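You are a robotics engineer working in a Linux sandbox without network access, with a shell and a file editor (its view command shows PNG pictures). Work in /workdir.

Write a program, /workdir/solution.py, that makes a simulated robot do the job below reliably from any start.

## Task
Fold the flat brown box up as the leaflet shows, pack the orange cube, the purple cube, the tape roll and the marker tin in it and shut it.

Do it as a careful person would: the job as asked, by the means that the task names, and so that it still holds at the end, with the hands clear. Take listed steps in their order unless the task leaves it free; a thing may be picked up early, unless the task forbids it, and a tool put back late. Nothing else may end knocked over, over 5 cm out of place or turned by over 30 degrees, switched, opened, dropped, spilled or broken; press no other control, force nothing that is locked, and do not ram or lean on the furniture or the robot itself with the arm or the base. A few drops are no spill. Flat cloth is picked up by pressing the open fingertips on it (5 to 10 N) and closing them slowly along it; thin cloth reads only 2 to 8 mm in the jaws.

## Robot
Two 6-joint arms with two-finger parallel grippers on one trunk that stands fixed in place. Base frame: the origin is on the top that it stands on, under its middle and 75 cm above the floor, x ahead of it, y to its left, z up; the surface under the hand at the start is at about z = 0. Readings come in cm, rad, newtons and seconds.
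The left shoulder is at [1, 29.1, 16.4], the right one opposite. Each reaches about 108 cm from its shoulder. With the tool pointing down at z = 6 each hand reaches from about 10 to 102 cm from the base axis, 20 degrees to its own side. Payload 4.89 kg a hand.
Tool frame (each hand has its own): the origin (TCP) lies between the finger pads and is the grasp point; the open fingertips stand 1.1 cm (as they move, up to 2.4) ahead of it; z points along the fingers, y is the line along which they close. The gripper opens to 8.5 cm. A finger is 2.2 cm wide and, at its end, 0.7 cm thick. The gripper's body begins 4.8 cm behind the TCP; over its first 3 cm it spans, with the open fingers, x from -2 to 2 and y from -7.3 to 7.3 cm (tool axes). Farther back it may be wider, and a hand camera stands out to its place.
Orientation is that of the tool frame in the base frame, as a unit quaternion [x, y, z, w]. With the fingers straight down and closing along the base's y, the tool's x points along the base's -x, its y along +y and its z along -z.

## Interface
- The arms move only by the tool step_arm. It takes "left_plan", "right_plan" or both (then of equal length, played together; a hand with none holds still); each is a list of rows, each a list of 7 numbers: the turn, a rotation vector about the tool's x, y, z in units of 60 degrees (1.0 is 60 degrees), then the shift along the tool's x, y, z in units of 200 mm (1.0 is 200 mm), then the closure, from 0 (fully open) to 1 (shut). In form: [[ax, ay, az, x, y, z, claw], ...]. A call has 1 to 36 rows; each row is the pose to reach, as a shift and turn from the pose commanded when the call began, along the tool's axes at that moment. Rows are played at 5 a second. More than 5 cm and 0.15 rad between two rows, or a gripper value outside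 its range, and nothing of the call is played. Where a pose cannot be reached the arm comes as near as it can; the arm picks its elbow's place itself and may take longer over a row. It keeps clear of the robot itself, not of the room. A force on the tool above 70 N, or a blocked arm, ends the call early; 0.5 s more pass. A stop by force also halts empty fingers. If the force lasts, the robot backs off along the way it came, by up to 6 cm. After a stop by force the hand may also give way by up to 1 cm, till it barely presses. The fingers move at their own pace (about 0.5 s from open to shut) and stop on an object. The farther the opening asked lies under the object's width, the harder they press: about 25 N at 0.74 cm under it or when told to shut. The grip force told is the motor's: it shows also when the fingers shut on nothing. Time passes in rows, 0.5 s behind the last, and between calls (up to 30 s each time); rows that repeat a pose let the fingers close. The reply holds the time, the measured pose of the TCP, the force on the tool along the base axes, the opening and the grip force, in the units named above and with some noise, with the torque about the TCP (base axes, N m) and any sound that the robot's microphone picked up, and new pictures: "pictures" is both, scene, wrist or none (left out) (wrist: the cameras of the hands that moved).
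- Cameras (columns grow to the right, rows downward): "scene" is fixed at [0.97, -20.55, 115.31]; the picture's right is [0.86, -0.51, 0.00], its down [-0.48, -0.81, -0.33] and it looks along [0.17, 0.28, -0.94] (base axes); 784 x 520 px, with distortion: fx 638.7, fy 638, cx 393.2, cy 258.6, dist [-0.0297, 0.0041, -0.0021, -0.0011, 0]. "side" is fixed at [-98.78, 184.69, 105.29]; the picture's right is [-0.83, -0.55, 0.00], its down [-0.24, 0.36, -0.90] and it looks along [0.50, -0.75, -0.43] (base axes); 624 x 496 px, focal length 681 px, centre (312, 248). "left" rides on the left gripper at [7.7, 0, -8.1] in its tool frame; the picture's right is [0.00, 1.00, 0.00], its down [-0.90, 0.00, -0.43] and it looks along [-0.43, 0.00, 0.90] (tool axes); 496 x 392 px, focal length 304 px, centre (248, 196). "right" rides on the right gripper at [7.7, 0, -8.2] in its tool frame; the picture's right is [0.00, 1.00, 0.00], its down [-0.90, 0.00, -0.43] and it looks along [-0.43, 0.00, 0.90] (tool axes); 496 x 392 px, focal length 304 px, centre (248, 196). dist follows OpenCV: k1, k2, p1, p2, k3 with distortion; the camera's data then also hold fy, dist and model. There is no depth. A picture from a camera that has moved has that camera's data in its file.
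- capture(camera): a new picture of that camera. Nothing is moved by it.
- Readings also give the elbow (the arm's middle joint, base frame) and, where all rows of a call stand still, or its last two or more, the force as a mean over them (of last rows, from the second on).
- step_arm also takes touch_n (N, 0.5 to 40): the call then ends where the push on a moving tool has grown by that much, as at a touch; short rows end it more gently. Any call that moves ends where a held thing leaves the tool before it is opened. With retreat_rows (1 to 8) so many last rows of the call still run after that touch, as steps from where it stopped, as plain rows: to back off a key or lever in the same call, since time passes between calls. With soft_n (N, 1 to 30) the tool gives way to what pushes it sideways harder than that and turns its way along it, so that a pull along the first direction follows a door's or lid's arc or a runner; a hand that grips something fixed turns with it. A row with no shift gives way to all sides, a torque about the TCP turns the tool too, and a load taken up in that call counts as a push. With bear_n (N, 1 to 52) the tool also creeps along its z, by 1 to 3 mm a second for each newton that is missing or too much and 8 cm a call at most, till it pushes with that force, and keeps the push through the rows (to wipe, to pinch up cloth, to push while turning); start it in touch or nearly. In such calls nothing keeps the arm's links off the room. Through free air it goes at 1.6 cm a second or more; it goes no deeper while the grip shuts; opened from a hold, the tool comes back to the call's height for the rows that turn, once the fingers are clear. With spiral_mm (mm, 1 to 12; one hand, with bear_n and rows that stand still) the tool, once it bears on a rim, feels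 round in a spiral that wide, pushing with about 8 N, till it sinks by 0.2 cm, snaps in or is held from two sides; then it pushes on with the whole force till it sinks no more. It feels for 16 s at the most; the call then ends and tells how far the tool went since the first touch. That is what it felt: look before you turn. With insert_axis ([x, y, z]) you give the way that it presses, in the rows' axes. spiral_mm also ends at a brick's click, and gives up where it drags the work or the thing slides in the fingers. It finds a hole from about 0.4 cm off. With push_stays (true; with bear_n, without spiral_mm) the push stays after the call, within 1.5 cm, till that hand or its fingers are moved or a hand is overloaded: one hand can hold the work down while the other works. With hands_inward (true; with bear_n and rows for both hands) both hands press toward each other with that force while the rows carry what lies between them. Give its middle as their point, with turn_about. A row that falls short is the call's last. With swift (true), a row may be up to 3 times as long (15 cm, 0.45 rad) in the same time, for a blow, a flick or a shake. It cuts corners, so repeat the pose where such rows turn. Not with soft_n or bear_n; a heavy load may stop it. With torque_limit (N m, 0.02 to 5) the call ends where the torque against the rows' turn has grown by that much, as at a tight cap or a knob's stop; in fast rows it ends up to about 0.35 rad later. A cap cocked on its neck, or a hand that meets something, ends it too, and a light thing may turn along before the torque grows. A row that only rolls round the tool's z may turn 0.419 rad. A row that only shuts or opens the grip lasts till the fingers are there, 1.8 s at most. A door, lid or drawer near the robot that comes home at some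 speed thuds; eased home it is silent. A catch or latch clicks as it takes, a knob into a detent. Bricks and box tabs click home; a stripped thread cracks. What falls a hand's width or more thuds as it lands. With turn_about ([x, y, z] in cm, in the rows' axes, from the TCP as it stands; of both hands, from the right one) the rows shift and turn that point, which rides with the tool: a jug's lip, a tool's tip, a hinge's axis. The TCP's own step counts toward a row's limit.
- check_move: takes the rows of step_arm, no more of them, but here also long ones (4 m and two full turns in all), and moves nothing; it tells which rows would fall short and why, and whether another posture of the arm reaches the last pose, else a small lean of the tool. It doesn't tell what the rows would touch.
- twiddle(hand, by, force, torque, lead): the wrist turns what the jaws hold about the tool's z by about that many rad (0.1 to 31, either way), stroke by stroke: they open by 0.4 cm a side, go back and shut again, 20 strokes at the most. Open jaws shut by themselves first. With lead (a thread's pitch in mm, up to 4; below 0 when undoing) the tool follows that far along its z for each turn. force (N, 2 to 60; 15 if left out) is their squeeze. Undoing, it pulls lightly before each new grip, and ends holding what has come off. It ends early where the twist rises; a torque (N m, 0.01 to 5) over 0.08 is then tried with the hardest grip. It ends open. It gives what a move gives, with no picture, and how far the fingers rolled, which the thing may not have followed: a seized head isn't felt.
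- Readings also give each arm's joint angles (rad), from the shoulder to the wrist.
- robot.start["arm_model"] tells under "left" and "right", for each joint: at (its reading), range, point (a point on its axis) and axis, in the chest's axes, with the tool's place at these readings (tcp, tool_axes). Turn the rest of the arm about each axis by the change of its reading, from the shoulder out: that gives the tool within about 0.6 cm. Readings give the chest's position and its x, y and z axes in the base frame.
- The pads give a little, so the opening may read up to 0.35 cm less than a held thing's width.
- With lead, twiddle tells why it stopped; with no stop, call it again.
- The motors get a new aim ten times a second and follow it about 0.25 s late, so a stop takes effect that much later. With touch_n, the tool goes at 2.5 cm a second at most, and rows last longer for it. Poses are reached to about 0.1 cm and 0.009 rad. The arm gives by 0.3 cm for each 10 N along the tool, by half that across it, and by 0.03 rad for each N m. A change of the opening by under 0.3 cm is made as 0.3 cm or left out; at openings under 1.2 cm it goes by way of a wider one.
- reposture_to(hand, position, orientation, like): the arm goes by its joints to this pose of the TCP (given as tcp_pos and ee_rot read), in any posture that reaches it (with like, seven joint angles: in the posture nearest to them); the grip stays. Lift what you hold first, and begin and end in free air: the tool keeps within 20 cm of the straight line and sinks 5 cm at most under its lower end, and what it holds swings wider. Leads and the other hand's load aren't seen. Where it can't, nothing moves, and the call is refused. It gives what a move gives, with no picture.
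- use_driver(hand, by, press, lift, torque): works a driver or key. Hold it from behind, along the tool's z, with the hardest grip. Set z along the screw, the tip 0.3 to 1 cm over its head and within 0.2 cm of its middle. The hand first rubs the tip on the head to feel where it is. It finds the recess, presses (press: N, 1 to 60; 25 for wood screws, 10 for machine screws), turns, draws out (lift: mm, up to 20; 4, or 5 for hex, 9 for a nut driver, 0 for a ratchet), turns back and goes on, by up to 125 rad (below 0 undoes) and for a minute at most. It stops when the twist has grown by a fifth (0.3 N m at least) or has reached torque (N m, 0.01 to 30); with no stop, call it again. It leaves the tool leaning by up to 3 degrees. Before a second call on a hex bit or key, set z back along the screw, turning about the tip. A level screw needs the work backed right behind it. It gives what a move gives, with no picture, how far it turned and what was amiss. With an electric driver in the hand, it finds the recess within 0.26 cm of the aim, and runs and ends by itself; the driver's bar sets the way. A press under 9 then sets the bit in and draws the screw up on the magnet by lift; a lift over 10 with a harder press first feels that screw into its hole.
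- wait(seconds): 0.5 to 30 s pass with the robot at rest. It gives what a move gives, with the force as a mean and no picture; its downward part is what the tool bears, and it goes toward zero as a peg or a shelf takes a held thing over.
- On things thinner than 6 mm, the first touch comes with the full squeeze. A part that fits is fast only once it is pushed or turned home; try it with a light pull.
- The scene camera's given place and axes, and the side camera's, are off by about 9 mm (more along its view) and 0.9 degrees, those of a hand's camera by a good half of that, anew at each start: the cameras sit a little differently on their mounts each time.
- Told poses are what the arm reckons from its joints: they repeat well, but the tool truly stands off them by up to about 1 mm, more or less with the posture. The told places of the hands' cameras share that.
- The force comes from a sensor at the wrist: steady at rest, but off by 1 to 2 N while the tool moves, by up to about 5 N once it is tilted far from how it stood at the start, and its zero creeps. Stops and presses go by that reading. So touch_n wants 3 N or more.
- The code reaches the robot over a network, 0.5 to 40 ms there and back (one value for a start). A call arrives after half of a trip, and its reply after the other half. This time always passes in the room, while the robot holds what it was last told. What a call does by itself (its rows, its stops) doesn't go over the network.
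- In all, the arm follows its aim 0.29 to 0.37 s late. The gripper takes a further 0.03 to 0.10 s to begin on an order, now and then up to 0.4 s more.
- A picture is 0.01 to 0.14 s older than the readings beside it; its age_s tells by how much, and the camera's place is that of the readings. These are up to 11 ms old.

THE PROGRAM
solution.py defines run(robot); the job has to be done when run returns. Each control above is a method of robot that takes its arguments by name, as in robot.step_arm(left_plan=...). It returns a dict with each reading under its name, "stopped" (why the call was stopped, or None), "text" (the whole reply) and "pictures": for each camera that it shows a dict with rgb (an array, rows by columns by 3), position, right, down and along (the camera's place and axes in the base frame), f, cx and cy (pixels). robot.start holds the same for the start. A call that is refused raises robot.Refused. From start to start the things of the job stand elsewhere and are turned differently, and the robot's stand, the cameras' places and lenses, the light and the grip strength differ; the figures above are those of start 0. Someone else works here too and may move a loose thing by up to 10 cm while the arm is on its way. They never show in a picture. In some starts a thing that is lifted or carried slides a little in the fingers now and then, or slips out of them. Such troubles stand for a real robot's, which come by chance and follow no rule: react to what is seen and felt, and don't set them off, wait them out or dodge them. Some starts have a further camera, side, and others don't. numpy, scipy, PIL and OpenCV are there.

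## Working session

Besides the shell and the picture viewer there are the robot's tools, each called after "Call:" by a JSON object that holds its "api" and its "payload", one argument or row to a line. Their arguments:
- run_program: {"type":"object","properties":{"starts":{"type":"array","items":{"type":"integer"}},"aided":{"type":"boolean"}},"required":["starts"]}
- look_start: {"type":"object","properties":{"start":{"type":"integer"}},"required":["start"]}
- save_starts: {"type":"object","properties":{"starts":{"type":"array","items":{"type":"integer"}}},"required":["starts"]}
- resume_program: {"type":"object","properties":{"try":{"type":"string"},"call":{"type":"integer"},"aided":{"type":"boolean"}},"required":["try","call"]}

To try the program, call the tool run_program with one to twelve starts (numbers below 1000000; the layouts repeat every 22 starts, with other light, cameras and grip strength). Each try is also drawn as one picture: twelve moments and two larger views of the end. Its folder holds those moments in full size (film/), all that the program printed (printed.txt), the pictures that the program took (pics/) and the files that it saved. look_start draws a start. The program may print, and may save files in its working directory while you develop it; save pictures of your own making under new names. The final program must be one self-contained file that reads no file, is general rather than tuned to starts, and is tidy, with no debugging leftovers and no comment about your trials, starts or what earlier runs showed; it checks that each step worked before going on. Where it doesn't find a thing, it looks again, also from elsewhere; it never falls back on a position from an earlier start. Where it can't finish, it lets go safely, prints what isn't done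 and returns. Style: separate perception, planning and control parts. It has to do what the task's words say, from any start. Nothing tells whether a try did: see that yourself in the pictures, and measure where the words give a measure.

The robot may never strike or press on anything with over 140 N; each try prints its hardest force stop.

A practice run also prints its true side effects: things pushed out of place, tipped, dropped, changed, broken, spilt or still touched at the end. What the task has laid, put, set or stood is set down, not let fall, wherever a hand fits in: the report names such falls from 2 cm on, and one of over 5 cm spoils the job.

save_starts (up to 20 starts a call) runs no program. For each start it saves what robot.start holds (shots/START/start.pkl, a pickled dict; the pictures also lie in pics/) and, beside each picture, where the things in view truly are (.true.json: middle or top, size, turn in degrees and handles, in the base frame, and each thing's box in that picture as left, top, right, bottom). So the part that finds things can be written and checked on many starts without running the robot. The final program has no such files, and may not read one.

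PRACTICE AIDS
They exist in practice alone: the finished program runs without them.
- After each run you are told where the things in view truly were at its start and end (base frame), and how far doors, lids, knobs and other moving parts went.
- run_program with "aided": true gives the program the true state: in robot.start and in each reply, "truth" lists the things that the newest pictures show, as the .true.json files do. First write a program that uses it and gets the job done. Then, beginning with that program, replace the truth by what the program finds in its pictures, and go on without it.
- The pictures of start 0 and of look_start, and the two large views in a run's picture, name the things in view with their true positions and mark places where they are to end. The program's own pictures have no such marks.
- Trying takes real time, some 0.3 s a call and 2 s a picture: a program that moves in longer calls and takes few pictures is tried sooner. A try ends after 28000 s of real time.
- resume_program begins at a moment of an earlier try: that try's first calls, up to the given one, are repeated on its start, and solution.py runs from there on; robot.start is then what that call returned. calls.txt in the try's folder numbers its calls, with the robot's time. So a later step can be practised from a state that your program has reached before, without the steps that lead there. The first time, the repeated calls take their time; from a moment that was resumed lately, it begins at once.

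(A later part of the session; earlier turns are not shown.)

```bash
cd /workdir && cat src/55_eyes.py src/70_job.py; cat src/20_perception.py
```

```text
# ======================================================================================
# Perception: keeping the scene up to date
# ======================================================================================
CARRIED = np.concatenate([ring(3.0, z, 8) for z in (-1.0, 3.0)])
TRAY_SOLID = np.concatenate([ring(TRAY_SIZE / 2, z, 24, True) for z in (0, 3.8)])


class Eyes:
    """Takes pictures with the hands' cameras and enters what they show into the scene."""

    def __init__(self, robot, arms, scene):
        self.robot, self.arms, self.scene = robot, arms, scene
        self.mounts, self.neutral = dict.fromkeys(HANDS, np.eye(4)), dict.fromkeys(HANDS)

    def look(self, hand):
        picture = self.robot.capture(camera=hand)["pictures"][hand]
        sight = Sight(hand, picture, self.mounts[hand], [self.arms.balls(each) for each in HANDS], self.neutral[hand])
        sight.hidden |= sight.shadow([apply(self.arms.pose(each), CARRIED) for each in HANDS if self.arms.carrying[each]])
        self.neutral[hand] = sight.neutral
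        return sight

    def find_furniture(self, sights):
        """Finds the leaflet, the flat blank, the tray and the clutter; returns whether all were found.
        The blank's known outline also shows how the cameras truly sit on their mounts."""
        scene = self.scene
        leaflet = find_pattern(sights, "leaflet", planar(44, 0, 0), (27, 48, 60), (1.5, 1.5, 5))
        outlines = [card_outline(sight, leaflet) for sight in sights]
        fit = max((fit_box(outlines, box, scene.angles, {}, loose_mounts=True)
                   for box in box_candidates(outlines, scene.angles, planar(25, 0, 0), (26, 50, 180), 4)), key=lambda fit: fit.overlap)
        print('   survey fit', round(fit.agreement, 2), round(fit.overlap, 2), fit.length)
        if leaflet is None or fit.agreement < 0.85 or fit.length < 200:
            return False
        self.mounts = {hand: self.mounts[hand] @ fit.mounts[hand] for hand in HANDS}
        for sight in sights:
            sight.pose = sight.pose @ fit.mounts[sight.hand]
        scene.box, scene.leaflet = fit.box, find_pattern(sights, "leaflet", leaflet, (2, 2, 5), (1, 1, 2.5))
        scene.tray = find_pattern(sights, "tray", planar(28, 0, 0), (30, 85, 90), (2, 2, 9))
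        if scene.leaflet is None or scene.tray is None:
            return False
        scene.clutter = find_clutter(sights, [apply(leaflet, LEAFLET_SOLID), apply(scene.tray, TRAY_SOLID)]
                                     + [apply(scene.box, slab) for slab in SLABS.values()])
        return True

    def find_box(self, sights, outcomes, spans):
        """Finds where the box lies, within `spans` of where it was, and which outcome, a set of crease angles, it
        shows. The lid, and creases that are far from that outcome, are entered as they are seen.
        Returns whether the box was found."""
        scene, outlines = self.scene, [card_outline(sight, self.scene.leaflet) for sight in sights]
        watched = {name: 25.0 for outcome in outcomes for name in outcome if name != "rim"}
        shapes = [{**scene.angles, **outcome} for outcome in outcomes or [{}]]
        sound = lambda fit: fit.agreement > 0.75 and fit.overlap > 0.8 and fit.length > 35

        def best_fit(boxes):
            fits = [(fit_box(outlines, box, angles, {**slack(angles), **watched}), angles) for box in boxes for angles in shapes]
            return max(fits, key=lambda both: both[0].overlap - 0.0005 * departure(both[0].angles, both[1]))

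        fit, angles = best_fit([scene.box])
        if not sound(fit) or fit.agreement < 0.85:
            fit, angles = best_fit([scene.box, *box_candidates(outlines, shapes[0], scene.box, spans, 3)])
        print('   fit', round(fit.agreement, 2), round(fit.overlap, 2), fit.length, {n: round(fit.angles[n]) for n in watched})
        if sound(fit):
            as_seen = [name for name in watched if name in ("back", "lid") or abs(fit.angles[name] - angles[name]) > 11]
            scene.angles.update(angles, **{name: fit.angles[name] for name in as_seen})
            scene.box = fit_box(outlines, fit.box, scene.angles, slack(scene.angles)).box
        return sound(fit)

    def confirm_box(self, hands):
        """Refines the box's place from close by; returns False if it is not where it was thought to be."""
        scene = self.scene
        outlines = [card_outline(self.look(hand), scene.leaflet) for hand in hands]
        fit = fit_box(outlines, scene.box, scene.angles, slack(scene.angles), sway=0.2)
        distance, angle = gap(scene.box, fit.box)
        print('   confirm', round(fit.agreement, 2), round(fit.overlap, 2), fit.length, round(distance, 2), round(np.degrees(angle), 1))
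        if fit.length < 12:
            return fit.overlap > 0.6
        if fit.agreement < 0.6 or distance + 15 * angle > 1.5:
            return False
        scene.box = fit.box
        return True

    def find_good(self, sights, name, near, span):
        """Looks for a good within `span` of a pose; returns whether it is there."""
        scene, turns = self.scene, 45 * (GOODS[name].period == 90)
        found = find_pattern(sights, name, shifted(near, (GOODS_LEVEL - near[2, 3]) * Z), (span, span, turns), (0.6, 0.6, 10))
        if found is not None:
            scene.forget(name)
            inside = np.linalg.inv(scene.box) @ found
            if np.abs(inside[:2, 3]).max() < 9:
                scene.packed[name] = inside
            else:
                scene.goods[name], scene.clutter = found, scene.clutter.cleared(found[:3, 3], GOODS[name].width / 2 + 2.2)
        return found is not None


def slack(angles):
    """How far the creases that bear a raised panel may be off their reckoned angles."""
    return {name: 4.0 for name, panel in PANELS.items() if name != "rim" and (angles[name] or "ear" in name and angles[panel.parent])}


def departure(angles, expected):
    return max(abs(angles[name] - expected[name]) for name in PANELS)




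# ======================================================================================
# The job
# ======================================================================================
# Two rounds of survey poses for the left hand: x, y, the camera's side, and the wrist's lean toward the robot.
SURVEYS = [[(30, 25, 0, 0), (38, 30, 180, 10), (28, 48, 90, 0), (26, 62, 90, 0), (30, 60, 0, 0), (24, 22, 270, 0)],
           [(30, 15, 45, 0), (34, 18, 180, 15), (36, 35, 0, 0), (40, 55, 180, 5), (22, 72, 0, 0), (30, 45, 270, 0)]]
SURVEY_HEIGHT = 42.0

# For each stroke, the crease angles that it should leave, then those that it leaves when it goes wrong halfway.
OUTCOMES = {**{name: [{name: 84}] for name in SIDES + EARS},
            "inner": [{"front": 47, "rim": 2, "inner": 23}, {"front": 0, "rim": 2, "inner": 65}],
            "roll": [{"front": 90, "rim": 90, "inner": 90}, {"front": 60, "rim": 30, "inner": 70}],
            "flap": [{"flap": 60}],
            **{name: [LET_GO, {"back": 0, "lid": 50}] for name in WINGS},
            "shut": [{"back": 90, "lid": 90}, {"back": 70, "lid": 50}]}


class Job(Folder, Packer):
    """The steps of the job, each checked and repeated if it did not work."""

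    def survey(self):
        """Looks over the table and finds the things of the job."""
        arms, scene, eyes = self.arms, self.scene, self.eyes
        for hand in HANDS:
            arms.shift(hand, (SURVEY_HEIGHT + 2 - arms.pose(hand)[2, 3]) * Z)
        for spots in SURVEYS:
            sights = []
            for hand, (x, y, facing, lean) in product(HANDS, spots):
                side = -MIRROR[hand]
                if arms.travel(scene, hand, pose((x, side * y, SURVEY_HEIGHT), upright(side * facing, lean, 180)), 0.0):
                    sights.append(eyes.look(hand))
            if eyes.find_furniture(sights):
                break
        else:
            raise Failed("the flat box, its leaflet and the tray were not all found")
        unseen = [name for name in GOODS if not eyes.find_good(sights, name, scene.tray, 16)]
        for name in unseen:
            self.search(name, scene.tray)
        blank = apply(scene.box, box_points(scene.angles)[::4])
        for hand, again in product(HANDS, (False, True)):
            with suppress(Failed):
                sights.append(eyes.look(self.view(blank, (34, 40), [hand], again)))
        if not eyes.find_furniture(sights):
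            self.inspect()

    def work(self, todo, stroke_for, act, claw=1.0):
        """Makes strokes, and looks at what each did, until `todo` names none."""
        angles, trouble = self.scene.angles, "it does not stay folded"
        for _ in range(len(todo()) + 3):
            if not todo():
                break
            before, name = dict(angles), todo()[0]
            try:
                plan = self.take_up(lambda: [stroke_for(each, angles) for each in todo()], claw)
                name = plan.stroke.name
                act(plan)
            except Failed as error:
                trouble = error
                print('RETRY', error)
                self.back_off()
            outcomes = OUTCOMES[name]
            self.inspect(*outcomes, *[{key: before[key] for key in outcome} for outcome in outcomes[:1]])
        if todo():
            raise Failed(f"{todo()[0]}: {trouble}")

    def fold_body(self):
        self.work(lambda: self.unfolded(SIDES), flap_stroke, lambda plan: self.fold_flap(plan, 6.0))
        self.work(lambda: self.unfolded(EARS), ear_stroke, self.fold_ear)
        self.work(lambda: ["inner"] * len(self.unfolded(["front"], 30)), flap_stroke, self.raise_front)
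        self.work(lambda: ["roll"] * bool(self.unfolded(["front", "rim"], 80)), roll_stroke, self.roll_inner)

    def fold_lid(self):
        self.work(lambda: self.unfolded(["flap"], 40), flap_stroke, lambda plan: self.fold_flap(plan, 3.0))
        self.work(lambda: self.unfolded(WINGS), lid_stroke, self.fold_back_and_wings, claw_for(RIDING_WIDTH))

    def pack(self):
        scene = self.scene
        for _ in range(12):
            if not scene.goods:
                self.count_goods()
            if not scene.goods:
                break
            name = next(name for name in GOODS if name in scene.goods)
            near = scene.goods[name]
            try:
                plan = self.make_room(lambda: [pack_stroke(scene, name)])
                print('pack', name, plan.hand, round(plan.room, 1), round(plan.score, 1), 't', round(self.arms.reply['time_s']))
                self.take(plan)
                self.put(plan)
            except Failed as error:
                print('RETRY', error)
                near = next((self.arms.pose(hand) for hand in HANDS if self.arms.carrying[hand]), near)
                self.back_off()
                self.search(name, planar(*near[:2, 3], 0))
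        if len(scene.packed) < len(GOODS):
            raise Failed("not in the box: " + ", ".join(name for name in GOODS if name not in scene.packed))

    def close(self):
        self.work(lambda: ["shut"] * bool(self.unfolded(["back"], 75) or slope(self.scene.angles) < 172), shut_stroke, self.shut)


def run(robot):
    arms, scene = Arms(robot), Scene()
    job = Job(arms, scene, Eyes(robot, arms, scene))
    steps = [("find the things", job.survey), ("fold the box's walls", job.fold_body), ("fold its lid", job.fold_lid),
             ("pack the goods", job.pack), ("shut the box", job.close)]
    for done, (_, step) in enumerate(steps):
        try:
            step()
        except Failed as error:
            with suppress(Failed):
                job.back_off()
            print(f"Stopped, because {error}. Not done:", "; ".join(name for name, _ in steps[done:]))
            return
    print("The box is folded, packed and shut.")
# ======================================================================================
# Perception: pictures
# ======================================================================================
POST_BALLS = np.concatenate([np.linspace([*a, radius], [*b, radius], 2 + int(np.linalg.norm(np.subtract(b, a)) / 2.5))
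                             for a, b, radius in POST])


def hidden_by(eye, points, balls, radii):
    """Which points lie behind some ball as seen from each eye."""
    rays, offsets = points - eye[..., None, :], balls - eye[..., None, :]
    lengths = np.linalg.norm(rays, axis=-1)[..., None]
    along = rays @ np.swapaxes(offsets, -1, -2) / lengths
    aside = (offsets ** 2).sum(-1)[..., None, :] - along ** 2
    return ((aside < radii ** 2) & (along > 2.5) & (along < lengths)).any(-1)


def grown(mask, pixels):
    """A mask grown, or shrunk, by so many pixels."""
    disc = cv2.getStructuringElement(cv2.MORPH_ELLIPSE, (2 * abs(pixels) + 1,) * 2)
    return (cv2.dilate if pixels > 0 else cv2.erode)(mask.astype(np.uint8), disc) > 0


class Sight:
    """A picture from a hand's camera: its pose, its colours against the table's, and what the robot hides."""

    def __init__(self, hand, picture, mount, arm_balls, neutral=None):
        self.hand, rgb = hand, picture["rgb"]
        self.pose = pose(picture["position"], np.column_stack([picture[k] for k in ("right", "down", "along")])) @ mount
        self.f, self.centre = picture["f"], np.array([picture["cx"], picture["cy"]], np.float32)
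        if picture.get("dist") is not None:
            lens = lambda fy: np.array([[self.f, 0, self.centre[0]], [0, fy, self.centre[1]], [0, 0, 1]])
            rgb = cv2.undistort(rgb, lens(picture["fy"]), np.array(picture["dist"], float), None, lens(self.f))
        self.hidden = self.robot_mask(rgb.shape[:2], arm_balls)
        red, green, blue = np.moveaxis(np.log(cv2.GaussianBlur(rgb.astype(np.float32), (0, 0), 0.8) + 4), -1, 0)
        light, tints = (red + green + blue) / 3, np.array([red - blue, green - (red + blue) / 2])
        white = np.percentile(light[~self.hidden], 85)
        self.neutral = np.median(tints[:, ~self.hidden & (light > white - 0.1)], 1) if neutral is None else neutral
        self.light, (self.warmth, self.greenness) = light - white, tints - self.neutral[:, None, None]

    def robot_mask(self, shape, arm_balls):
        rows, columns = np.mgrid[1.5:shape[0]:4, 1.5:shape[1]:4]
        rays = np.stack([columns - self.centre[0], rows - self.centre[1], self.f + 0 * rows], -1).reshape(-1, 3)
        balls = np.concatenate([*arm_balls, POST_BALLS[:, :3]])
        radii = np.concatenate([RADII + 0.3 + 0.7 * ~GRIPPER] * len(arm_balls) + [POST_BALLS[:, 3] + 1.0])
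        mask = hidden_by(self.pose[:3, 3], apply(self.pose, rays), balls, radii).reshape(rows.shape)
        return grown(cv2.resize(mask.astype(np.uint8), shape[::-1], interpolation=cv2.INTER_NEAREST), 4)

    def local(self, points):
        return (points - self.pose[:3, 3]) @ self.pose[:3, :3]

    def pixels(self, local):
        return local[..., :2] * (self.f / np.maximum(local[..., 2:], 0.5)) + self.centre

    def read(self, image, pixels):
        """The image's values at some pixels; zero beyond its border."""
        padded, at = np.pad(image, 1), np.clip(pixels + 1.5, 0, np.add(image.shape[::-1], 1)).astype(int)
        return padded[at[..., 1], at[..., 0]]

    def shadow(self, solids):
        """The mask that some convex solids cover, each given by points on its edges."""
        mask = np.zeros(self.hidden.shape, np.uint8)
        for points in map(self.local, solids):
            points = points[points[:, 2] > 2]
            if len(points) > 2:
                cv2.fillConvexPoly(mask, cv2.convexHull((4 * self.pixels(points)).round().astype(np.int32)), 1, shift=2)
        return mask > 0

    def evidence(self, mask, unknown=False):
        """+1 where the mask holds, -1 where it does not, and 0 where that cannot be seen."""
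        return (2 * mask.astype(np.float32) - 1) * ~(self.hidden | unknown)


# ======================================================================================
# Perception: finding things by their colours
# ======================================================================================
# A pattern is a set of points on and around a thing, each with a sign: whether its colour shows there.
# A perfect match counts 1; `least` is what a match must count.
Pattern = namedtuple("Pattern", "points signs colour least")


def ring(radii, z, count, square=False):
    """Points on an ellipse or a rectangle."""
    around = np.array([heading(deg)[:2] for deg in np.linspace(0, 360, count, endpoint=False)])
    around = np.clip(around * 1.5, -1, 1) if square else around
    return np.column_stack([around * radii, np.full(count, z)])


def pattern(on, off, colour, least):
    on, off = np.concatenate(on), np.concatenate(off)
    return Pattern(np.concatenate([on, off]), np.repeat([1 / len(on), -1 / len(off)], [len(on), len(off)]) / 2, colour, least)


def leaflet_pattern():
    """The leaflet's four pictures in full brown."""
    board = np.array([-Y, LEAFLET_UP, LEAFLET_FACE])
    prints = [(-9.8, 4.7, 5.2, 3.3), (10.5, 4.5, 3.8, 3.7), (-15.1, 21.6, 4.0, 1.5), (15.6, 14.3, 4.0, 2.1)]
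    rings = lambda wider: [(ring(np.add(half, wider), 0, 12) + [u, v, 0]) @ board for u, v, *half in prints]
    return pattern(rings(-1.0), rings(1.2), lambda sight: sight.warmth > 0.3, 0.5)


def cube_pattern(colour):
    return pattern([ring(1.55, 3.4, 24, True)], [ring(1.0, 3.4, 16, True), ring(2.2, 3.4, 8, True)], colour, 0.4)


PATTERNS = {
    "leaflet": leaflet_pattern(),
    "tray": pattern([ring(TRAY_SIZE / 2 - 1.2, 0.8, 36, True)], [ring(TRAY_SIZE / 2 + 1.5, 0.8, 36, True)],
                    lambda sight: (sight.warmth < -0.12) & (sight.light < -0.4), 0.6),
    "orange cube": cube_pattern(lambda sight: sight.warmth - 2 * sight.greenness > 0.8),
    "purple cube": cube_pattern(lambda sight: (sight.greenness < -0.17) & (sight.warmth < 0.1)),
    "tape roll": pattern([ring(2.1, 1.9, 16), ring(1.8, 1.9, 16)], [ring(1.1, 1.9, 16), ring(3.0, 1.9, 16)],
                         lambda sight: sight.warmth < -0.6, 0.4),
    "marker tin": pattern([ring(2.1, 2.9, 16), ring(1.4, 2.9, 16)], [ring(2.9, 2.9, 16), ring(3.4, 2.9, 16)],
                          lambda sight: (sight.light > -0.5) & (np.abs(sight.warmth) < 0.17), 0.62),
}


def lattice_scores(sights, images, points, signs, frame, axes):
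    """How well signed points agree with the sights' evidence in each pose of a lattice (x, y, yaw) about a frame."""
    offsets = np.stack(np.meshgrid(axes[0], axes[1], [0], indexing="ij"), -1).reshape(-1, 1, 3)
    scores = np.zeros((len(offsets), len(axes[2])))
    for (sight, image), (k, yaw) in product(zip(sights, images), enumerate(axes[2])):
        turned = sight.local(apply(frame, points @ turn(Z, yaw).T)).astype(np.float32)
        scores[:, k] += sight.read(image, sight.pixels(turned + (offsets @ sight.pose[:3, :3]).astype(np.float32))) @ signs
    return scores.reshape([len(axis) for axis in axes])


def best_poses(sights, images, points, signs, frame, spans, steps, count=1):
    """The poses at the highest peaks of those scores."""
    axes = [step * np.arange(-(span // step), span // step + 1) for span, step in zip(spans, steps)]
    scores = lattice_scores(sights, images, points, signs, frame, axes)
    peaks = np.argwhere(scores == ndimage.maximum_filter(scores, 5))
    peaks = peaks[np.argsort(-scores[tuple(peaks.T)], kind="stable")[:count]]
    return [shifted(frame, [axes[0][i], axes[1][j], 0]) @ planar(0, 0, axes[2][k]) for i, j, k in peaks]


def find_pattern(sights, name, frame, spans, steps):
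    """The pose of a thing near a frame, judged by the sights that show that place; None if it is not there."""
    points, signs, colour, least = PATTERNS[name]
    images, best = [sight.evidence(colour(sight)) for sight in sights], (None, least)
    soft = lambda cm: [cv2.GaussianBlur(image, (0, 0), cm * sight.f / sight.pose[2, 3]) for sight, image in zip(sights, images)]
    for rough in best_poses(sights, soft(steps[0] / 4), points, signs, frame, spans, steps, 3):
        fine = best_poses(sights, soft(steps[0] / 4), points, signs, rough, np.minimum(spans, steps), np.divide(steps, 5))[0]
        values = np.array([sight.read(image, sight.pixels(sight.local(apply(fine, points)))) for sight, image in zip(sights, images)])
        seen = np.abs(values) @ np.abs(signs)
        match = (values @ signs)[seen > 0.6].sum() / max(seen[seen > 0.6].sum(), 0.8)
        best = max(best, (fine, match), key=lambda entry: entry[1])
    print('   pattern', name, round(best[1], 2))
    return best[0]


# ======================================================================================
# Perception: the box, by its outline against the table
# ======================================================================================
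SLABS = {name: np.concatenate([edge_points(panel.outline, 3.0, z) for z in (0, CARD)]) for name, panel in PANELS.items()}
Outline = namedtuple("Outline", "sight evidence distance")
Fit = namedtuple("Fit", "box angles mounts agreement length overlap")


def lineage(name):
    return [name] + lineage(PANELS[name].parent) if name else []


def card_outline(sight, leaflet):
    """Where a sight shows card, and each pixel's signed distance from the card's edge."""
    card = grown(grown(sight.warmth > 0.17, 1), -1)
    unknown = sight.hidden | (sight.shadow([apply(leaflet, LEAFLET_SOLID)]) if leaflet is not None else False)
    card = card[tuple(ndimage.distance_transform_edt(unknown, return_distances=False, return_indices=True))]
    depth = lambda mask: np.clip(cv2.distanceTransform(mask.astype(np.uint8), cv2.DIST_L2, 5) - 0.5, 0, 300)
    return Outline(sight, sight.evidence(card, unknown), cv2.GaussianBlur(depth(~card) - depth(card), (0, 0), 1.0))


def rim_misfits(outline, slabs):
    """Points on the model's outline in a sight: their places, their panels' numbers, the normals of the planes
    that graze them from the camera, how far they lie outside the card that is seen, and a pixel's size there."""
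    sight, edges = outline.sight, [np.zeros((0, 7))]
    for number, corners in enumerate(map(sight.local, slabs)):
        corners = corners[corners[:, 2] > 2]
        if len(corners) > 2:
            hull = corners[cv2.convexHull(sight.pixels(corners).astype(np.float32), returnPoints=False)[:, 0]]
            edges.append(np.column_stack([hull, np.roll(hull, -1, 0) - hull, np.full(len(hull), number)]))
    starts, sides, panels = np.split(np.concatenate(edges), [3, 6], 1)
    planes, counts = np.cross(sides, starts), (np.linalg.norm(sides, axis=1) / 0.5).round().astype(int)
    planes /= np.linalg.norm(planes[:, :2], axis=1, keepdims=True) + 1e-9
    edge = np.repeat(np.arange(len(starts)), counts)
    points = starts[edge] + sides[edge] * ((np.arange(len(edge)) - (np.cumsum(counts) - counts)[edge] + 0.5) / counts[edge])[:, None]
    kept = np.ones(len(edge), bool)
    for probes, depth in ((points, 0.03), (points + 0.5 * planes[edge] * [1, 1, 0], 0.0)):
        kept &= sight.read(outline.evidence, sight.pixels(probes)) != 0
        kept &= (np.maximum.reduceat(probes @ planes.T, np.unique(panels, return_index=True)[1], 1) > -depth).all(1)
    points, edge, scale = points[kept], edge[kept], points[kept, 2] / sight.f
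    misfits = ndimage.map_coordinates(outline.distance, sight.pixels(points).T[::-1], order=1, mode="nearest") * scale
    return apply(sight.pose, points), panels[edge, 0].astype(int), planes[edge] @ sight.pose[:3, :3].T, misfits, scale


def fit_box(outlines, box, angles, spreads, sway=10.0, loose_mounts=False):
    """Fits the box's outline to what is seen. Its pose may change by about `sway`, the creases in `spreads` by
    about so many degrees, and the hand cameras' mounts if they are loose. The card's edge may seem a little off."""
    names, told = list(spreads), [outline.sight.pose for outline in outlines]
    carried = np.array([[name in lineage(panel) for name in names] for panel in PANELS], float)
    priors = np.array([sway, sway, 3 * sway, 0.7, *spreads.values()] + [0.5 if loose_mounts else 1e-6] * 12)
    x, rad = np.zeros(len(priors)), np.pi / 180
    for reach in (3.0, 3.0, 2.0, 1.5, 1.0, 0.7, 0.5, 0.4, 0.3, 0.25, 0.2, 0.2, 0.2):
        placed = shifted(box, [*x[:2], 0]) @ planar(0, 0, x[2])
        bent = {**angles, **{name: angles[name] + change for name, change in zip(names, x[4:])}}
        mounts = {hand: pose(m[:3], Rotation.from_rotvec(rad * m[3:]).as_matrix()) for hand, m in zip(HANDS, x[-12:].reshape(2, 6))}
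        frames = {name: placed @ panel_frame(name, bent) for name in PANELS}
        slabs, rows, misfits = [apply(frames[name], SLABS[name]) for name in PANELS], [], []
        for outline, start in zip(outlines, told):
            eye = outline.sight.pose = start @ mounts[outline.sight.hand]
            points, panels, normals, misfit, scale = rim_misfits(outline, slabs)
            about = lambda point: rad * np.cross(points - point, normals)
            creases = [about(apply(frames[name], PANELS[name].point)) @ frames[name][:3, :3] @ PANELS[name].axis for name in names]
            camera = -np.column_stack([normals @ eye[:3, :3], about(eye[:3, 3]) @ eye[:3, :3]])
            rows.append(np.column_stack([normals[:, :2], about(placed[:3, 3])[:, 2], scale,
                                         np.reshape(creases, (len(names), len(points))).T * carried[panels],
                                         *(camera * (outline.sight.hand == hand) for hand in HANDS)]))
            misfits.append(misfit + scale * x[3])
        rows, misfits = np.concatenate(rows), np.concatenate(misfits)
        weighted = rows.T / (1 + (misfits / reach) ** 2) ** 2 / max(0.3, reach) ** 2
        x -= np.linalg.solve(weighted @ rows + np.diag(priors ** -2), weighted @ misfits + x / priors ** 2)
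    overlap = sum(outline.evidence[outline.sight.shadow(slabs)].sum() for outline in outlines)
    for outline, start in zip(outlines, told):
        outline.sight.pose = start
    card = sum((outline.evidence > 0).sum() for outline in outlines)
    return Fit(placed, bent, mounts, (np.abs(misfits) < 0.35).sum() / max(len(misfits), 1), len(misfits) / 2, overlap / max(card, 1))


def box_candidates(outlines, angles, frame, spans, count):
    """Poses near a frame in which the box would cover much of the card that is seen."""
    points = np.concatenate([apply(panel_frame(name, angles), edge_points(middle + share * (panel.outline - middle), 5.0, CARD))
                             for name, panel in PANELS.items() for middle in [panel.outline.mean(0)]
                             for share in ((0.85, 0.4) if name in ("floor", "lid") else (0.6,))])
    return best_poses([outline.sight for outline in outlines], [outline.evidence for outline in outlines],
                      points, np.ones(len(points)), frame, spans, (2, 2, 8), count)


# ======================================================================================
# Perception: whatever else stands on the table
# ======================================================================================
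class Clutter:
    """A map of the table's taken cells. What stands on them counts as `height` tall."""
    XS, YS = np.arange(-20.0, 100), np.arange(-110.0, 110)

    def __init__(self, taken, height):
        self.height, self.distances = height, np.minimum(ndimage.distance_transform_edt(~taken), 99.0) - 0.5

    def cleared(self, middle, radius):
        """The map with the cells round a place left free."""
        return Clutter((self.distances < 0) & (np.linalg.norm(GROUND - middle, axis=-1) > radius), self.height)

    def distance(self, points):
        cells = np.moveaxis(points[..., :2] - [self.XS[0], self.YS[0]], -1, 0).reshape(2, -1)
        aside = ndimage.map_coordinates(self.distances, cells, order=1, mode="nearest").reshape(points.shape[:-1])
        above = points[..., 2] - self.height
        return np.where(above > 0, np.hypot(np.maximum(aside, 0), above), aside)


GROUND = np.stack(np.meshgrid(Clutter.XS, Clutter.YS, [0.0], indexing="ij"), -1)[:, :, 0]


def find_clutter(sights, known):
    """Maps the places that sharp edges enclose in most sights of them. `known` are solids that explain theirs."""
    taken, seen = np.zeros((2, *GROUND.shape[:2]))
    for sight in sights:
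        light = cv2.GaussianBlur(np.maximum(sight.light, -1.5), (0, 0), 1.2)
        unknown = sight.hidden | grown(sight.shadow(known), 9)
        tape = grown((sight.warmth < -0.6) & (sight.light > -1.2), 7)
        things = ((np.hypot(*np.gradient(light)) > 0.035) | (light < -1.3)) & ~unknown & ~tape
        things = ndimage.binary_fill_holes(grown(things, 5))
        local = sight.local(GROUND)
        weight = sight.read(~unknown, sight.pixels(local)) * (sight.pose[2, 3] / np.linalg.norm(local, axis=-1)) ** 4
        taken, seen = taken + weight * sight.read(things, sight.pixels(local)), seen + weight
    clear_of_robot = (GROUND[..., 0] > TABLE_REAR + 3) & (rod_distance(GROUND, footprints(9.0)) > 4.5)
    return Clutter((taken > 0.6 * seen) & (seen > 0.05) & clear_of_robot, 9.0)
```

```bash
cd /workdir && sed -n 1,290p src/60_folder.py
```

```text
# ======================================================================================
# Control: getting the hands and the box into place
# ======================================================================================
PARKING = np.array([[pan, lift, elbow, lift + elbow, np.pi / 2, 0.0] for pan in np.arange(-1.8, 1.5, 0.2)
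                    for lift, elbow in ((-0.3, 1.75), (-0.5, 1.7), (0.1, 1.3))])


class Bench:
    """The two hands at the box. Points and orientations are given in the box's frame."""

    def __init__(self, arms, scene, eyes):
        self.arms, self.scene, self.eyes = arms, scene, eyes

    def tip(self, hand):
        return apply(np.linalg.inv(self.scene.box), self.arms.tip(hand))

    def unfolded(self, names, least=70):
        return [name for name in names if self.scene.angles[name] < least]

    def direction(self, v):
        return self.scene.box[:3, :3] @ v

    def trace(self, hand, points, R, claw=1.0, finger=0, step=0.8, settle=0, **options):
        """Takes the fingertips through points."""
        claws = np.broadcast_to(claw, len(points))
        poses = [self.scene.box @ at_tip(p, R, c, finger) for p, c in zip(points, claws)]
        return self.arms.follow(hand, poses, claws, step, settle, **options)

    def release(self, hand):
        if self.arms.pressing[hand]:
            self.arms.withdraw(hand, 7 * Z)

    def step_aside(self, hand, busy, places=()):
        """Parks a hand clear of `busy`, the balls of the other arm's coming poses, and of the box's coming places."""
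        arms = self.arms
        self.release(hand)
        parking = np.vstack([arms.joints(hand), PARKING])
        parking[:, 5] = np.clip(parking[0, 5], -2.0, 2.0)
        balls = balls_of(hand, parking, arms.claw[hand])
        rooms = [ball_gaps(balls, GUARD, each, GUARD) for each in [*np.reshape(busy, (-1, len(RADII), 3)), arms.balls(other(hand))]]
        rooms += [clearance(replace(self.scene, box=box), hand, parking, arms.claw[hand]) for box in [self.scene.box, *places]]
        room, effort = np.min(rooms, 0), np.abs(parking - parking[0])[:, :3].sum(1)
        for i in np.argsort(effort - 2 * np.minimum(room, 4))[:6]:
            if room[i] > 0 and (i == 0 or arms.travel(self.scene, hand, parking[i], arms.claw[hand])):
                return
        raise Failed(f"the {hand} arm has no free way to step aside")

    def bring(self, hand, goal, claw, later=()):
        """Takes a hand to a pose in the base frame. The other arm makes room for it, and for `later` poses."""
        arms = self.arms
        self.release(hand)
        busy = balls_of(hand, joints_for(hand, np.array([goal, *later])), claw)
        crowded = ball_gaps(busy, GUARD, arms.balls(other(hand)), GUARD).min() < 1.0
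        if not crowded and arms.travel(self.scene, hand, goal, claw):
            return
        self.step_aside(other(hand), busy)
        if not arms.travel(self.scene, hand, goal, claw):
            self.step_aside(other(hand), balls_of(hand, joint_line(arms.joints(hand), joints_for(hand, goal), 0.3), claw))
            self.reach(hand, goal, claw)

    def reach(self, hand, goal, claw=1.0):
        """Takes a hand to a pose in the base frame while the other stays where it is."""
        if not self.arms.travel(self.scene, hand, goal, claw):
            raise Failed(f"the {hand} hand has no free way to its work")

    def bring_both(self, plan, claw):
        goals = {plan.hand: (self.scene.box @ plan.work[0], claw), other(plan.hand): (self.scene.box @ plan.helps[0][0], 1.0)}
        apart = lambda hand: ball_gaps(balls_of(hand, joints_for(hand, goals[hand][0]), 1.0), GUARD, self.arms.balls(other(hand)), GUARD)
        for first in sorted(HANDS, key=apart, reverse=True):
            self.bring(first, *goals[first])
            if self.arms.travel(self.scene, other(first), *goals[other(first)]):
                return
        raise Failed("the hands have no free way to their work")

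    def back_off(self):
        """After a mishap: sets down what is carried, lets go of the box and lifts both hands."""
        arms = self.arms
        for hand in HANDS:
            self.release(hand)
        for hand in HANDS:
            if arms.carrying[hand]:
                arms.carrying[hand] = False
                if arms.width(hand) > 1.5:
                    arms.feel(hand, -arms.tip(hand)[2] * Z, step=0.4)
            if arms.width(hand) > 0.12 and arms.squeeze(hand) > 3:
                arms.grip(hand, claw_for(arms.width(hand) + 2.0))
            if arms.tip(hand)[2] < 26:
                arms.withdraw(hand, 7 * Z)

    def view(self, points, distances, hands=HANDS, elsewhere=False, shapes=()):
        """Takes one hand's camera to where it has a good view of the points; returns that hand.
        If it is to look from `elsewhere`, the hand has to turn well away from how it stands."""
        arms = self.arms
        for hand in HANDS:
            self.release(hand)
        for attempt in range(3):
            views = []
            for hand in (hand for hand in hands if not arms.carrying[hand]):
                found = plan_views(self.scene, hand, arms.joints(hand), arms.claw[hand], arms.balls(other(hand)),
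                                   points, distances, shapes)
                views += [view for view in found if not elsewhere or gap(view[2], arms.pose(hand))[1] > 1.3][:3]
            for merit, hand, goal in sorted(views, key=lambda view: -view[0]):
                if (merit > 0.45 or attempt == 2) and arms.travel(self.scene, hand, goal, arms.claw[hand]):
                    print('   view', hand, round(merit, 2), attempt)
                    return hand
            nearest = sorted(HANDS, key=lambda hand: np.linalg.norm((arms.tip(hand) - points.mean(0))[:2]))[attempt == 0]
            with suppress(Failed):
                self.step_aside(nearest, [np.linspace(points.mean(0), points.mean(0) + 60 * Z, len(RADII))])
        raise Failed("no hand gets a view")

    def inspect(self, *outcomes):
        """Looks at the box, and updates where it lies and which of these sets of crease angles it shows."""
        angles, sights = self.scene.angles, []
        points = [box_points(angles)[::6]] + [apply(panel_frame(name, angles), edge_points(PANELS[name].outline, 1.5, 0))
                                              for outcome in outcomes[:1] for name in outcome]
        for attempt in range(4):
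            hand = self.view(apply(self.scene.box, np.concatenate(points)), (34, 42, 50)[attempt // 2:],
                             elsewhere=attempt > 0, shapes=[{**angles, **outcome} for outcome in outcomes])
            sights = sights[-1:] + [self.eyes.look(hand)]
            if self.eyes.find_box(sights, outcomes, (14, 14, 48) if attempt < 2 else (24, 24, 180)):
                return
        raise Failed("the box is not seen as it should be")

    def pin(self, hand, keys, force=40.0):
        """Presses the box down with the shut fingers, from the first key pose at the second."""
        target = self.scene.box @ keys[1]
        self.arms.follow(hand, [shifted(target, 0.8 * Z)], step=1.5)
        if not self.arms.feel(hand, -1.6 * Z):
            raise Failed("there is nothing to press on")
        self.arms.press(hand, force)
        print('   pin', self.tip(hand).round(1), keys[1][:3, 2].round(1), self.arms.force(hand))

    def slide(self, way):
        """Slides the box along a way, as far as one grip takes it."""
        arms, scene = self.arms, self.scene
        hand, keys, count, claw = plan_slide(scene, way)
        if hand is None:
            raise Failed("no hand can slide the box")
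        poses = way[:count] @ keys[1]
        self.step_aside(other(hand), balls_of(hand, joints_for(hand, poses[::3]), claw), way[:count:3])
        self.bring(hand, scene.box @ keys[0], claw)
        if not self.eyes.confirm_box([hand]):
            return
        if claw:
            arms.follow(hand, [scene.box @ keys[1]], step=1.5)
            arms.follow(hand, [arms.aim[hand]] * 3, [claw_for(1.4), claw_for(0.9), 1.0], settle=1)
            if arms.width(hand) < 0.12:
                arms.withdraw(hand, 7 * Z)
                raise Failed("the wall is not between the fingers")
            if arms.follow(hand, [*poses[2::2], poses[-1]], step=2.5, settle=1, touch_n=12.0):
                print('   BUMP', arms.force(hand))
                count = 1 + np.argmin([gap(T, arms.pose(hand))[0] + 15 * gap(T, arms.pose(hand))[1] for T in poses])
            arms.grip(hand, claw)
        else:
            self.drag(hand, way[:count], keys[1])
        scene.box = way[count - 1]
        arms.withdraw(hand, 7 * Z)

    def drag(self, hand, way, grip):
        """Drags the flat blank by friction; the fingers slip a little, so they go farther than it should."""
        arms = self.arms
        arms.follow(hand, [shifted(self.scene.box @ grip, 0.8 * Z)], step=1.5)
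        if not arms.feel(hand, -1.6 * Z):
            raise Failed("there is nothing to press on")
        arms.shift(hand, -0.45 * Z, settle=2)
        sunk = (arms.aim[hand] - way[0] @ grip)[2, 3] * Z
        arms.follow(hand, shifted(way[1:] @ grip, sunk), step=1.5, settle=2)

    def tow(self, way, hand, hold):
        """Takes the box along a way by the lid that a hand holds."""
        self.step_aside(other(hand), balls_of(hand, joints_for(hand, way[::3] @ hold), 1.0), way[::3])
        self.arms.follow(hand, way[1:] @ hold, step=1.2, settle=2)
        self.scene.box = way[-1]

    def make_room(self, strokes_for, holding=None):
        """Moves the box, if need be, to where one of the strokes has room. Returns the plan."""
        scene, goal = self.scene, None
        for _ in range(10):
            strokes, table = strokes_for(), Table(scene, holding)
            plans = [plan_stroke(scene, stroke) for stroke in strokes if table.room_at(scene.box[None], stroke.points)[0] > -0.3]
            plan = max(filter(None, plans), key=lambda plan: plan.score, default=None)
            if plan is not None and plan.score > 1.0:
                return plan
            table.explore()
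            if goal is None or not np.isfinite(table.effort[goal[1]]):
                goal = table.best_of(strokes)
            if plan is not None and plan.room > 0.2 and plan.score > goal[2].score - 0.5:
                return plan
            print('  move to', table.place(goal[1])[:2, 3], yaw_of(table.place(goal[1])).round(), 'for', goal[2].stroke.name, round(goal[2].room, 1))
            if holding:
                self.tow(table.way_to(goal[1]), *holding)
            else:
                self.slide(table.way_to(goal[1]))
                self.inspect()
        raise Failed("the box does not come to a place with room to work")

    def take_up(self, strokes_for, claw=1.0):
        """Makes room for one of the strokes and brings both hands there. Returns the plan."""
        for _ in range(4):
            plan = self.make_room(strokes_for)
            print('plan', plan.stroke.name, plan.hand, round(plan.room, 1), round(plan.score, 1), 'off', plan.offset, 'z', plan.work[0][:3, 2].round(1), 't', round(self.arms.reply['time_s']))
            self.bring_both(plan, claw)
            if self.eyes.confirm_box(HANDS):
                return plan
            self.inspect()
        raise Failed("the box does not stay where it was seen")


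# ======================================================================================
# Control: the folds
# ======================================================================================
class Folder(Bench):
    """Carries out the planned strokes."""

    def find_edge(self, hand, R, flap, offset, deg):
        """Feels for the edge of a flap that stands at about this angle, and returns the angle that it has.
        A flap that is a little off the table meets the fingers' thicker part, so they try again higher up."""
        arms, inward = self.arms, self.direction(-flap.outward)
        edge = flap_point(flap, offset, *flap.length * heading(deg)[:2])
        self.trace(hand, [edge * [1, 1, 0] + 1.6 * flap.outward + 0.6 * Z], R, step=2.0, settle=3)
        zero, beyond = arms.force(hand), lambda: (self.tip(hand) - edge) @ flap.outward
        on_table = arms.feel(hand, -1.2 * Z)
        if self.tip(hand)[2] > 0.26:
            raise Failed("the card's edge is not where it was seen")
        if edge[2] > 0.3 or not on_table:
            arms.shift(hand, (edge[2] - np.interp(deg, [8, 14], [0.25, 0.9]) - self.tip(hand)[2]) * Z)
        while arms.feel(hand, (beyond() + 0.1) * inward, 6.0) and beyond() > FINGER + 0.24 and deg < 10:
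            arms.follow(hand, [shifted(arms.aim[hand], by - 0.3 * inward) for by in (0 * Z, 0.25 * Z)], settle=1)
            deg += np.degrees(0.3 / flap.length)
            print('   higher', self.tip(hand).round(2), deg)
        arms.shift(hand, 0.1 * inward - 0.03 * Z, settle=2)
        while beyond() > -0.3:
            push = arms.force(hand) - zero
            missing = 14.5 - deg / 5 + push @ inward + 0.6 * max(push[2], 0)
            print('   edge', self.tip(hand).round(2), (self.scene.box[:3, :3].T @ push).round(1))
            if missing < 1.0:
                return deg
            arms.shift(hand, min(0.025 * missing + 0.03, 0.2) * inward, settle=2)
        raise Failed("the card's edge is not where it was seen")

    def fold_flap(self, plan, hold):
        """Bears on a flap's edge, so that friction takes it along, folds it over and holds it while the crease sets."""
        hand, name, R = plan.hand, plan.stroke.name, plan.work[0][:3, :3]
        flap, peak, start = FLAPS[name], PEAKS[name.split()[-1]], max(self.scene.angles[name], 0.0)
        self.pin(other(hand), plan.helps[0], 47.0)
        if start > 30:
            edge = flap_point(flap, plan.offset, *flap.length * heading(start)[:2]) + FINGER * flap.outward - 0.9 * Z
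            self.trace(hand, [edge + 2.0 * flap.outward], R, step=2.0)
        else:
            start = self.find_edge(hand, R, flap, plan.offset, start)
            edge = apply(np.linalg.inv(self.scene.box) @ self.arms.aim[hand], [0, 0, tip_ahead(1.0)])
        swept = [(flap.length - 0.45) * (heading(deg) - heading(start)) for deg in np.arange(start, 101, 5)]
        point = lambda deg: pressing_point(flap, plan.offset, deg)
        self.trace(hand, [edge + out * flap.outward + up * Z for out, up, _ in swept]
                   + [point(deg) for deg in np.linspace(100, peak, 7)], R)
        self.arms.wait(hold)
        self.eyes.check(self.scene, 'peak', hand)
        clear = flap_point(flap, plan.offset, 4.0 if name == "inner" else 3.0, flap.length - 1.0)
        self.trace(hand, [point(deg) for deg in (peak - 20, 100)] + [clear, clear + 5 * Z], R, step=1.5)
        self.scene.angles[name] = 0.55 * peak

    def fold_ear(self, plan):
        hand, name, R = plan.hand, plan.stroke.name, plan.work[0][:3, :3]
        self.pin(other(hand), plan.helps[0])
        path = ear_path(name, self.scene.angles, R, 16)
        self.trace(hand, path[:1], R, step=2.0, settle=1)
        if self.trace(hand, path[1:], R, touch_n=12.0):
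            raise Failed("the ear is caught")
        self.arms.wait(2.5)
        self.scene.angles[name] = 84
        self.eyes.check(self.scene, 'peak', hand)
        self.trace(hand, [*path[-2:7:-1], path[8] + 6 * Z], R, step=1.5)

    def raise_front(self, plan):
        """Bends the inner wall up, takes it between the fingers and pulls the front wall up by it."""
        hand, R = plan.hand, plan.work[0][:3, :3]
        self.fold_flap(plan, 0.5)
        self.arms.press(other(hand), 25.0)
        self.trace(hand, [(0, -16.2, 9), (0, -16.2, 2.3)], R, 0.25, step=2.0)
        self.trace(hand, [(0, -15.55, 2.3)], R, 1.0, step=0.15, settle=2)
        self.eyes.check(self.scene, 'pinched', hand)
        if self.arms.width(hand) < 0.12:
            raise Failed("the inner wall is not between the fingers")
        arc = [(0, -9.9 - 5.65 * cos, 2.3 + 5.65 * sin) for cos, sin, _ in map(heading, np.linspace(0, 91, 14))]
        self.trace(hand, arc, R)
        self.arms.wait(2.0)
        self.trace(hand, [(0, -11.0, 7.8), (0, -12.5, 8), (0, -12.5, 13)], R, [1.0, 0.1, 0.1], step=1.0)
        self.scene.angles.update(front=47, inner=23)

    def roll_inner(self, plan):
```

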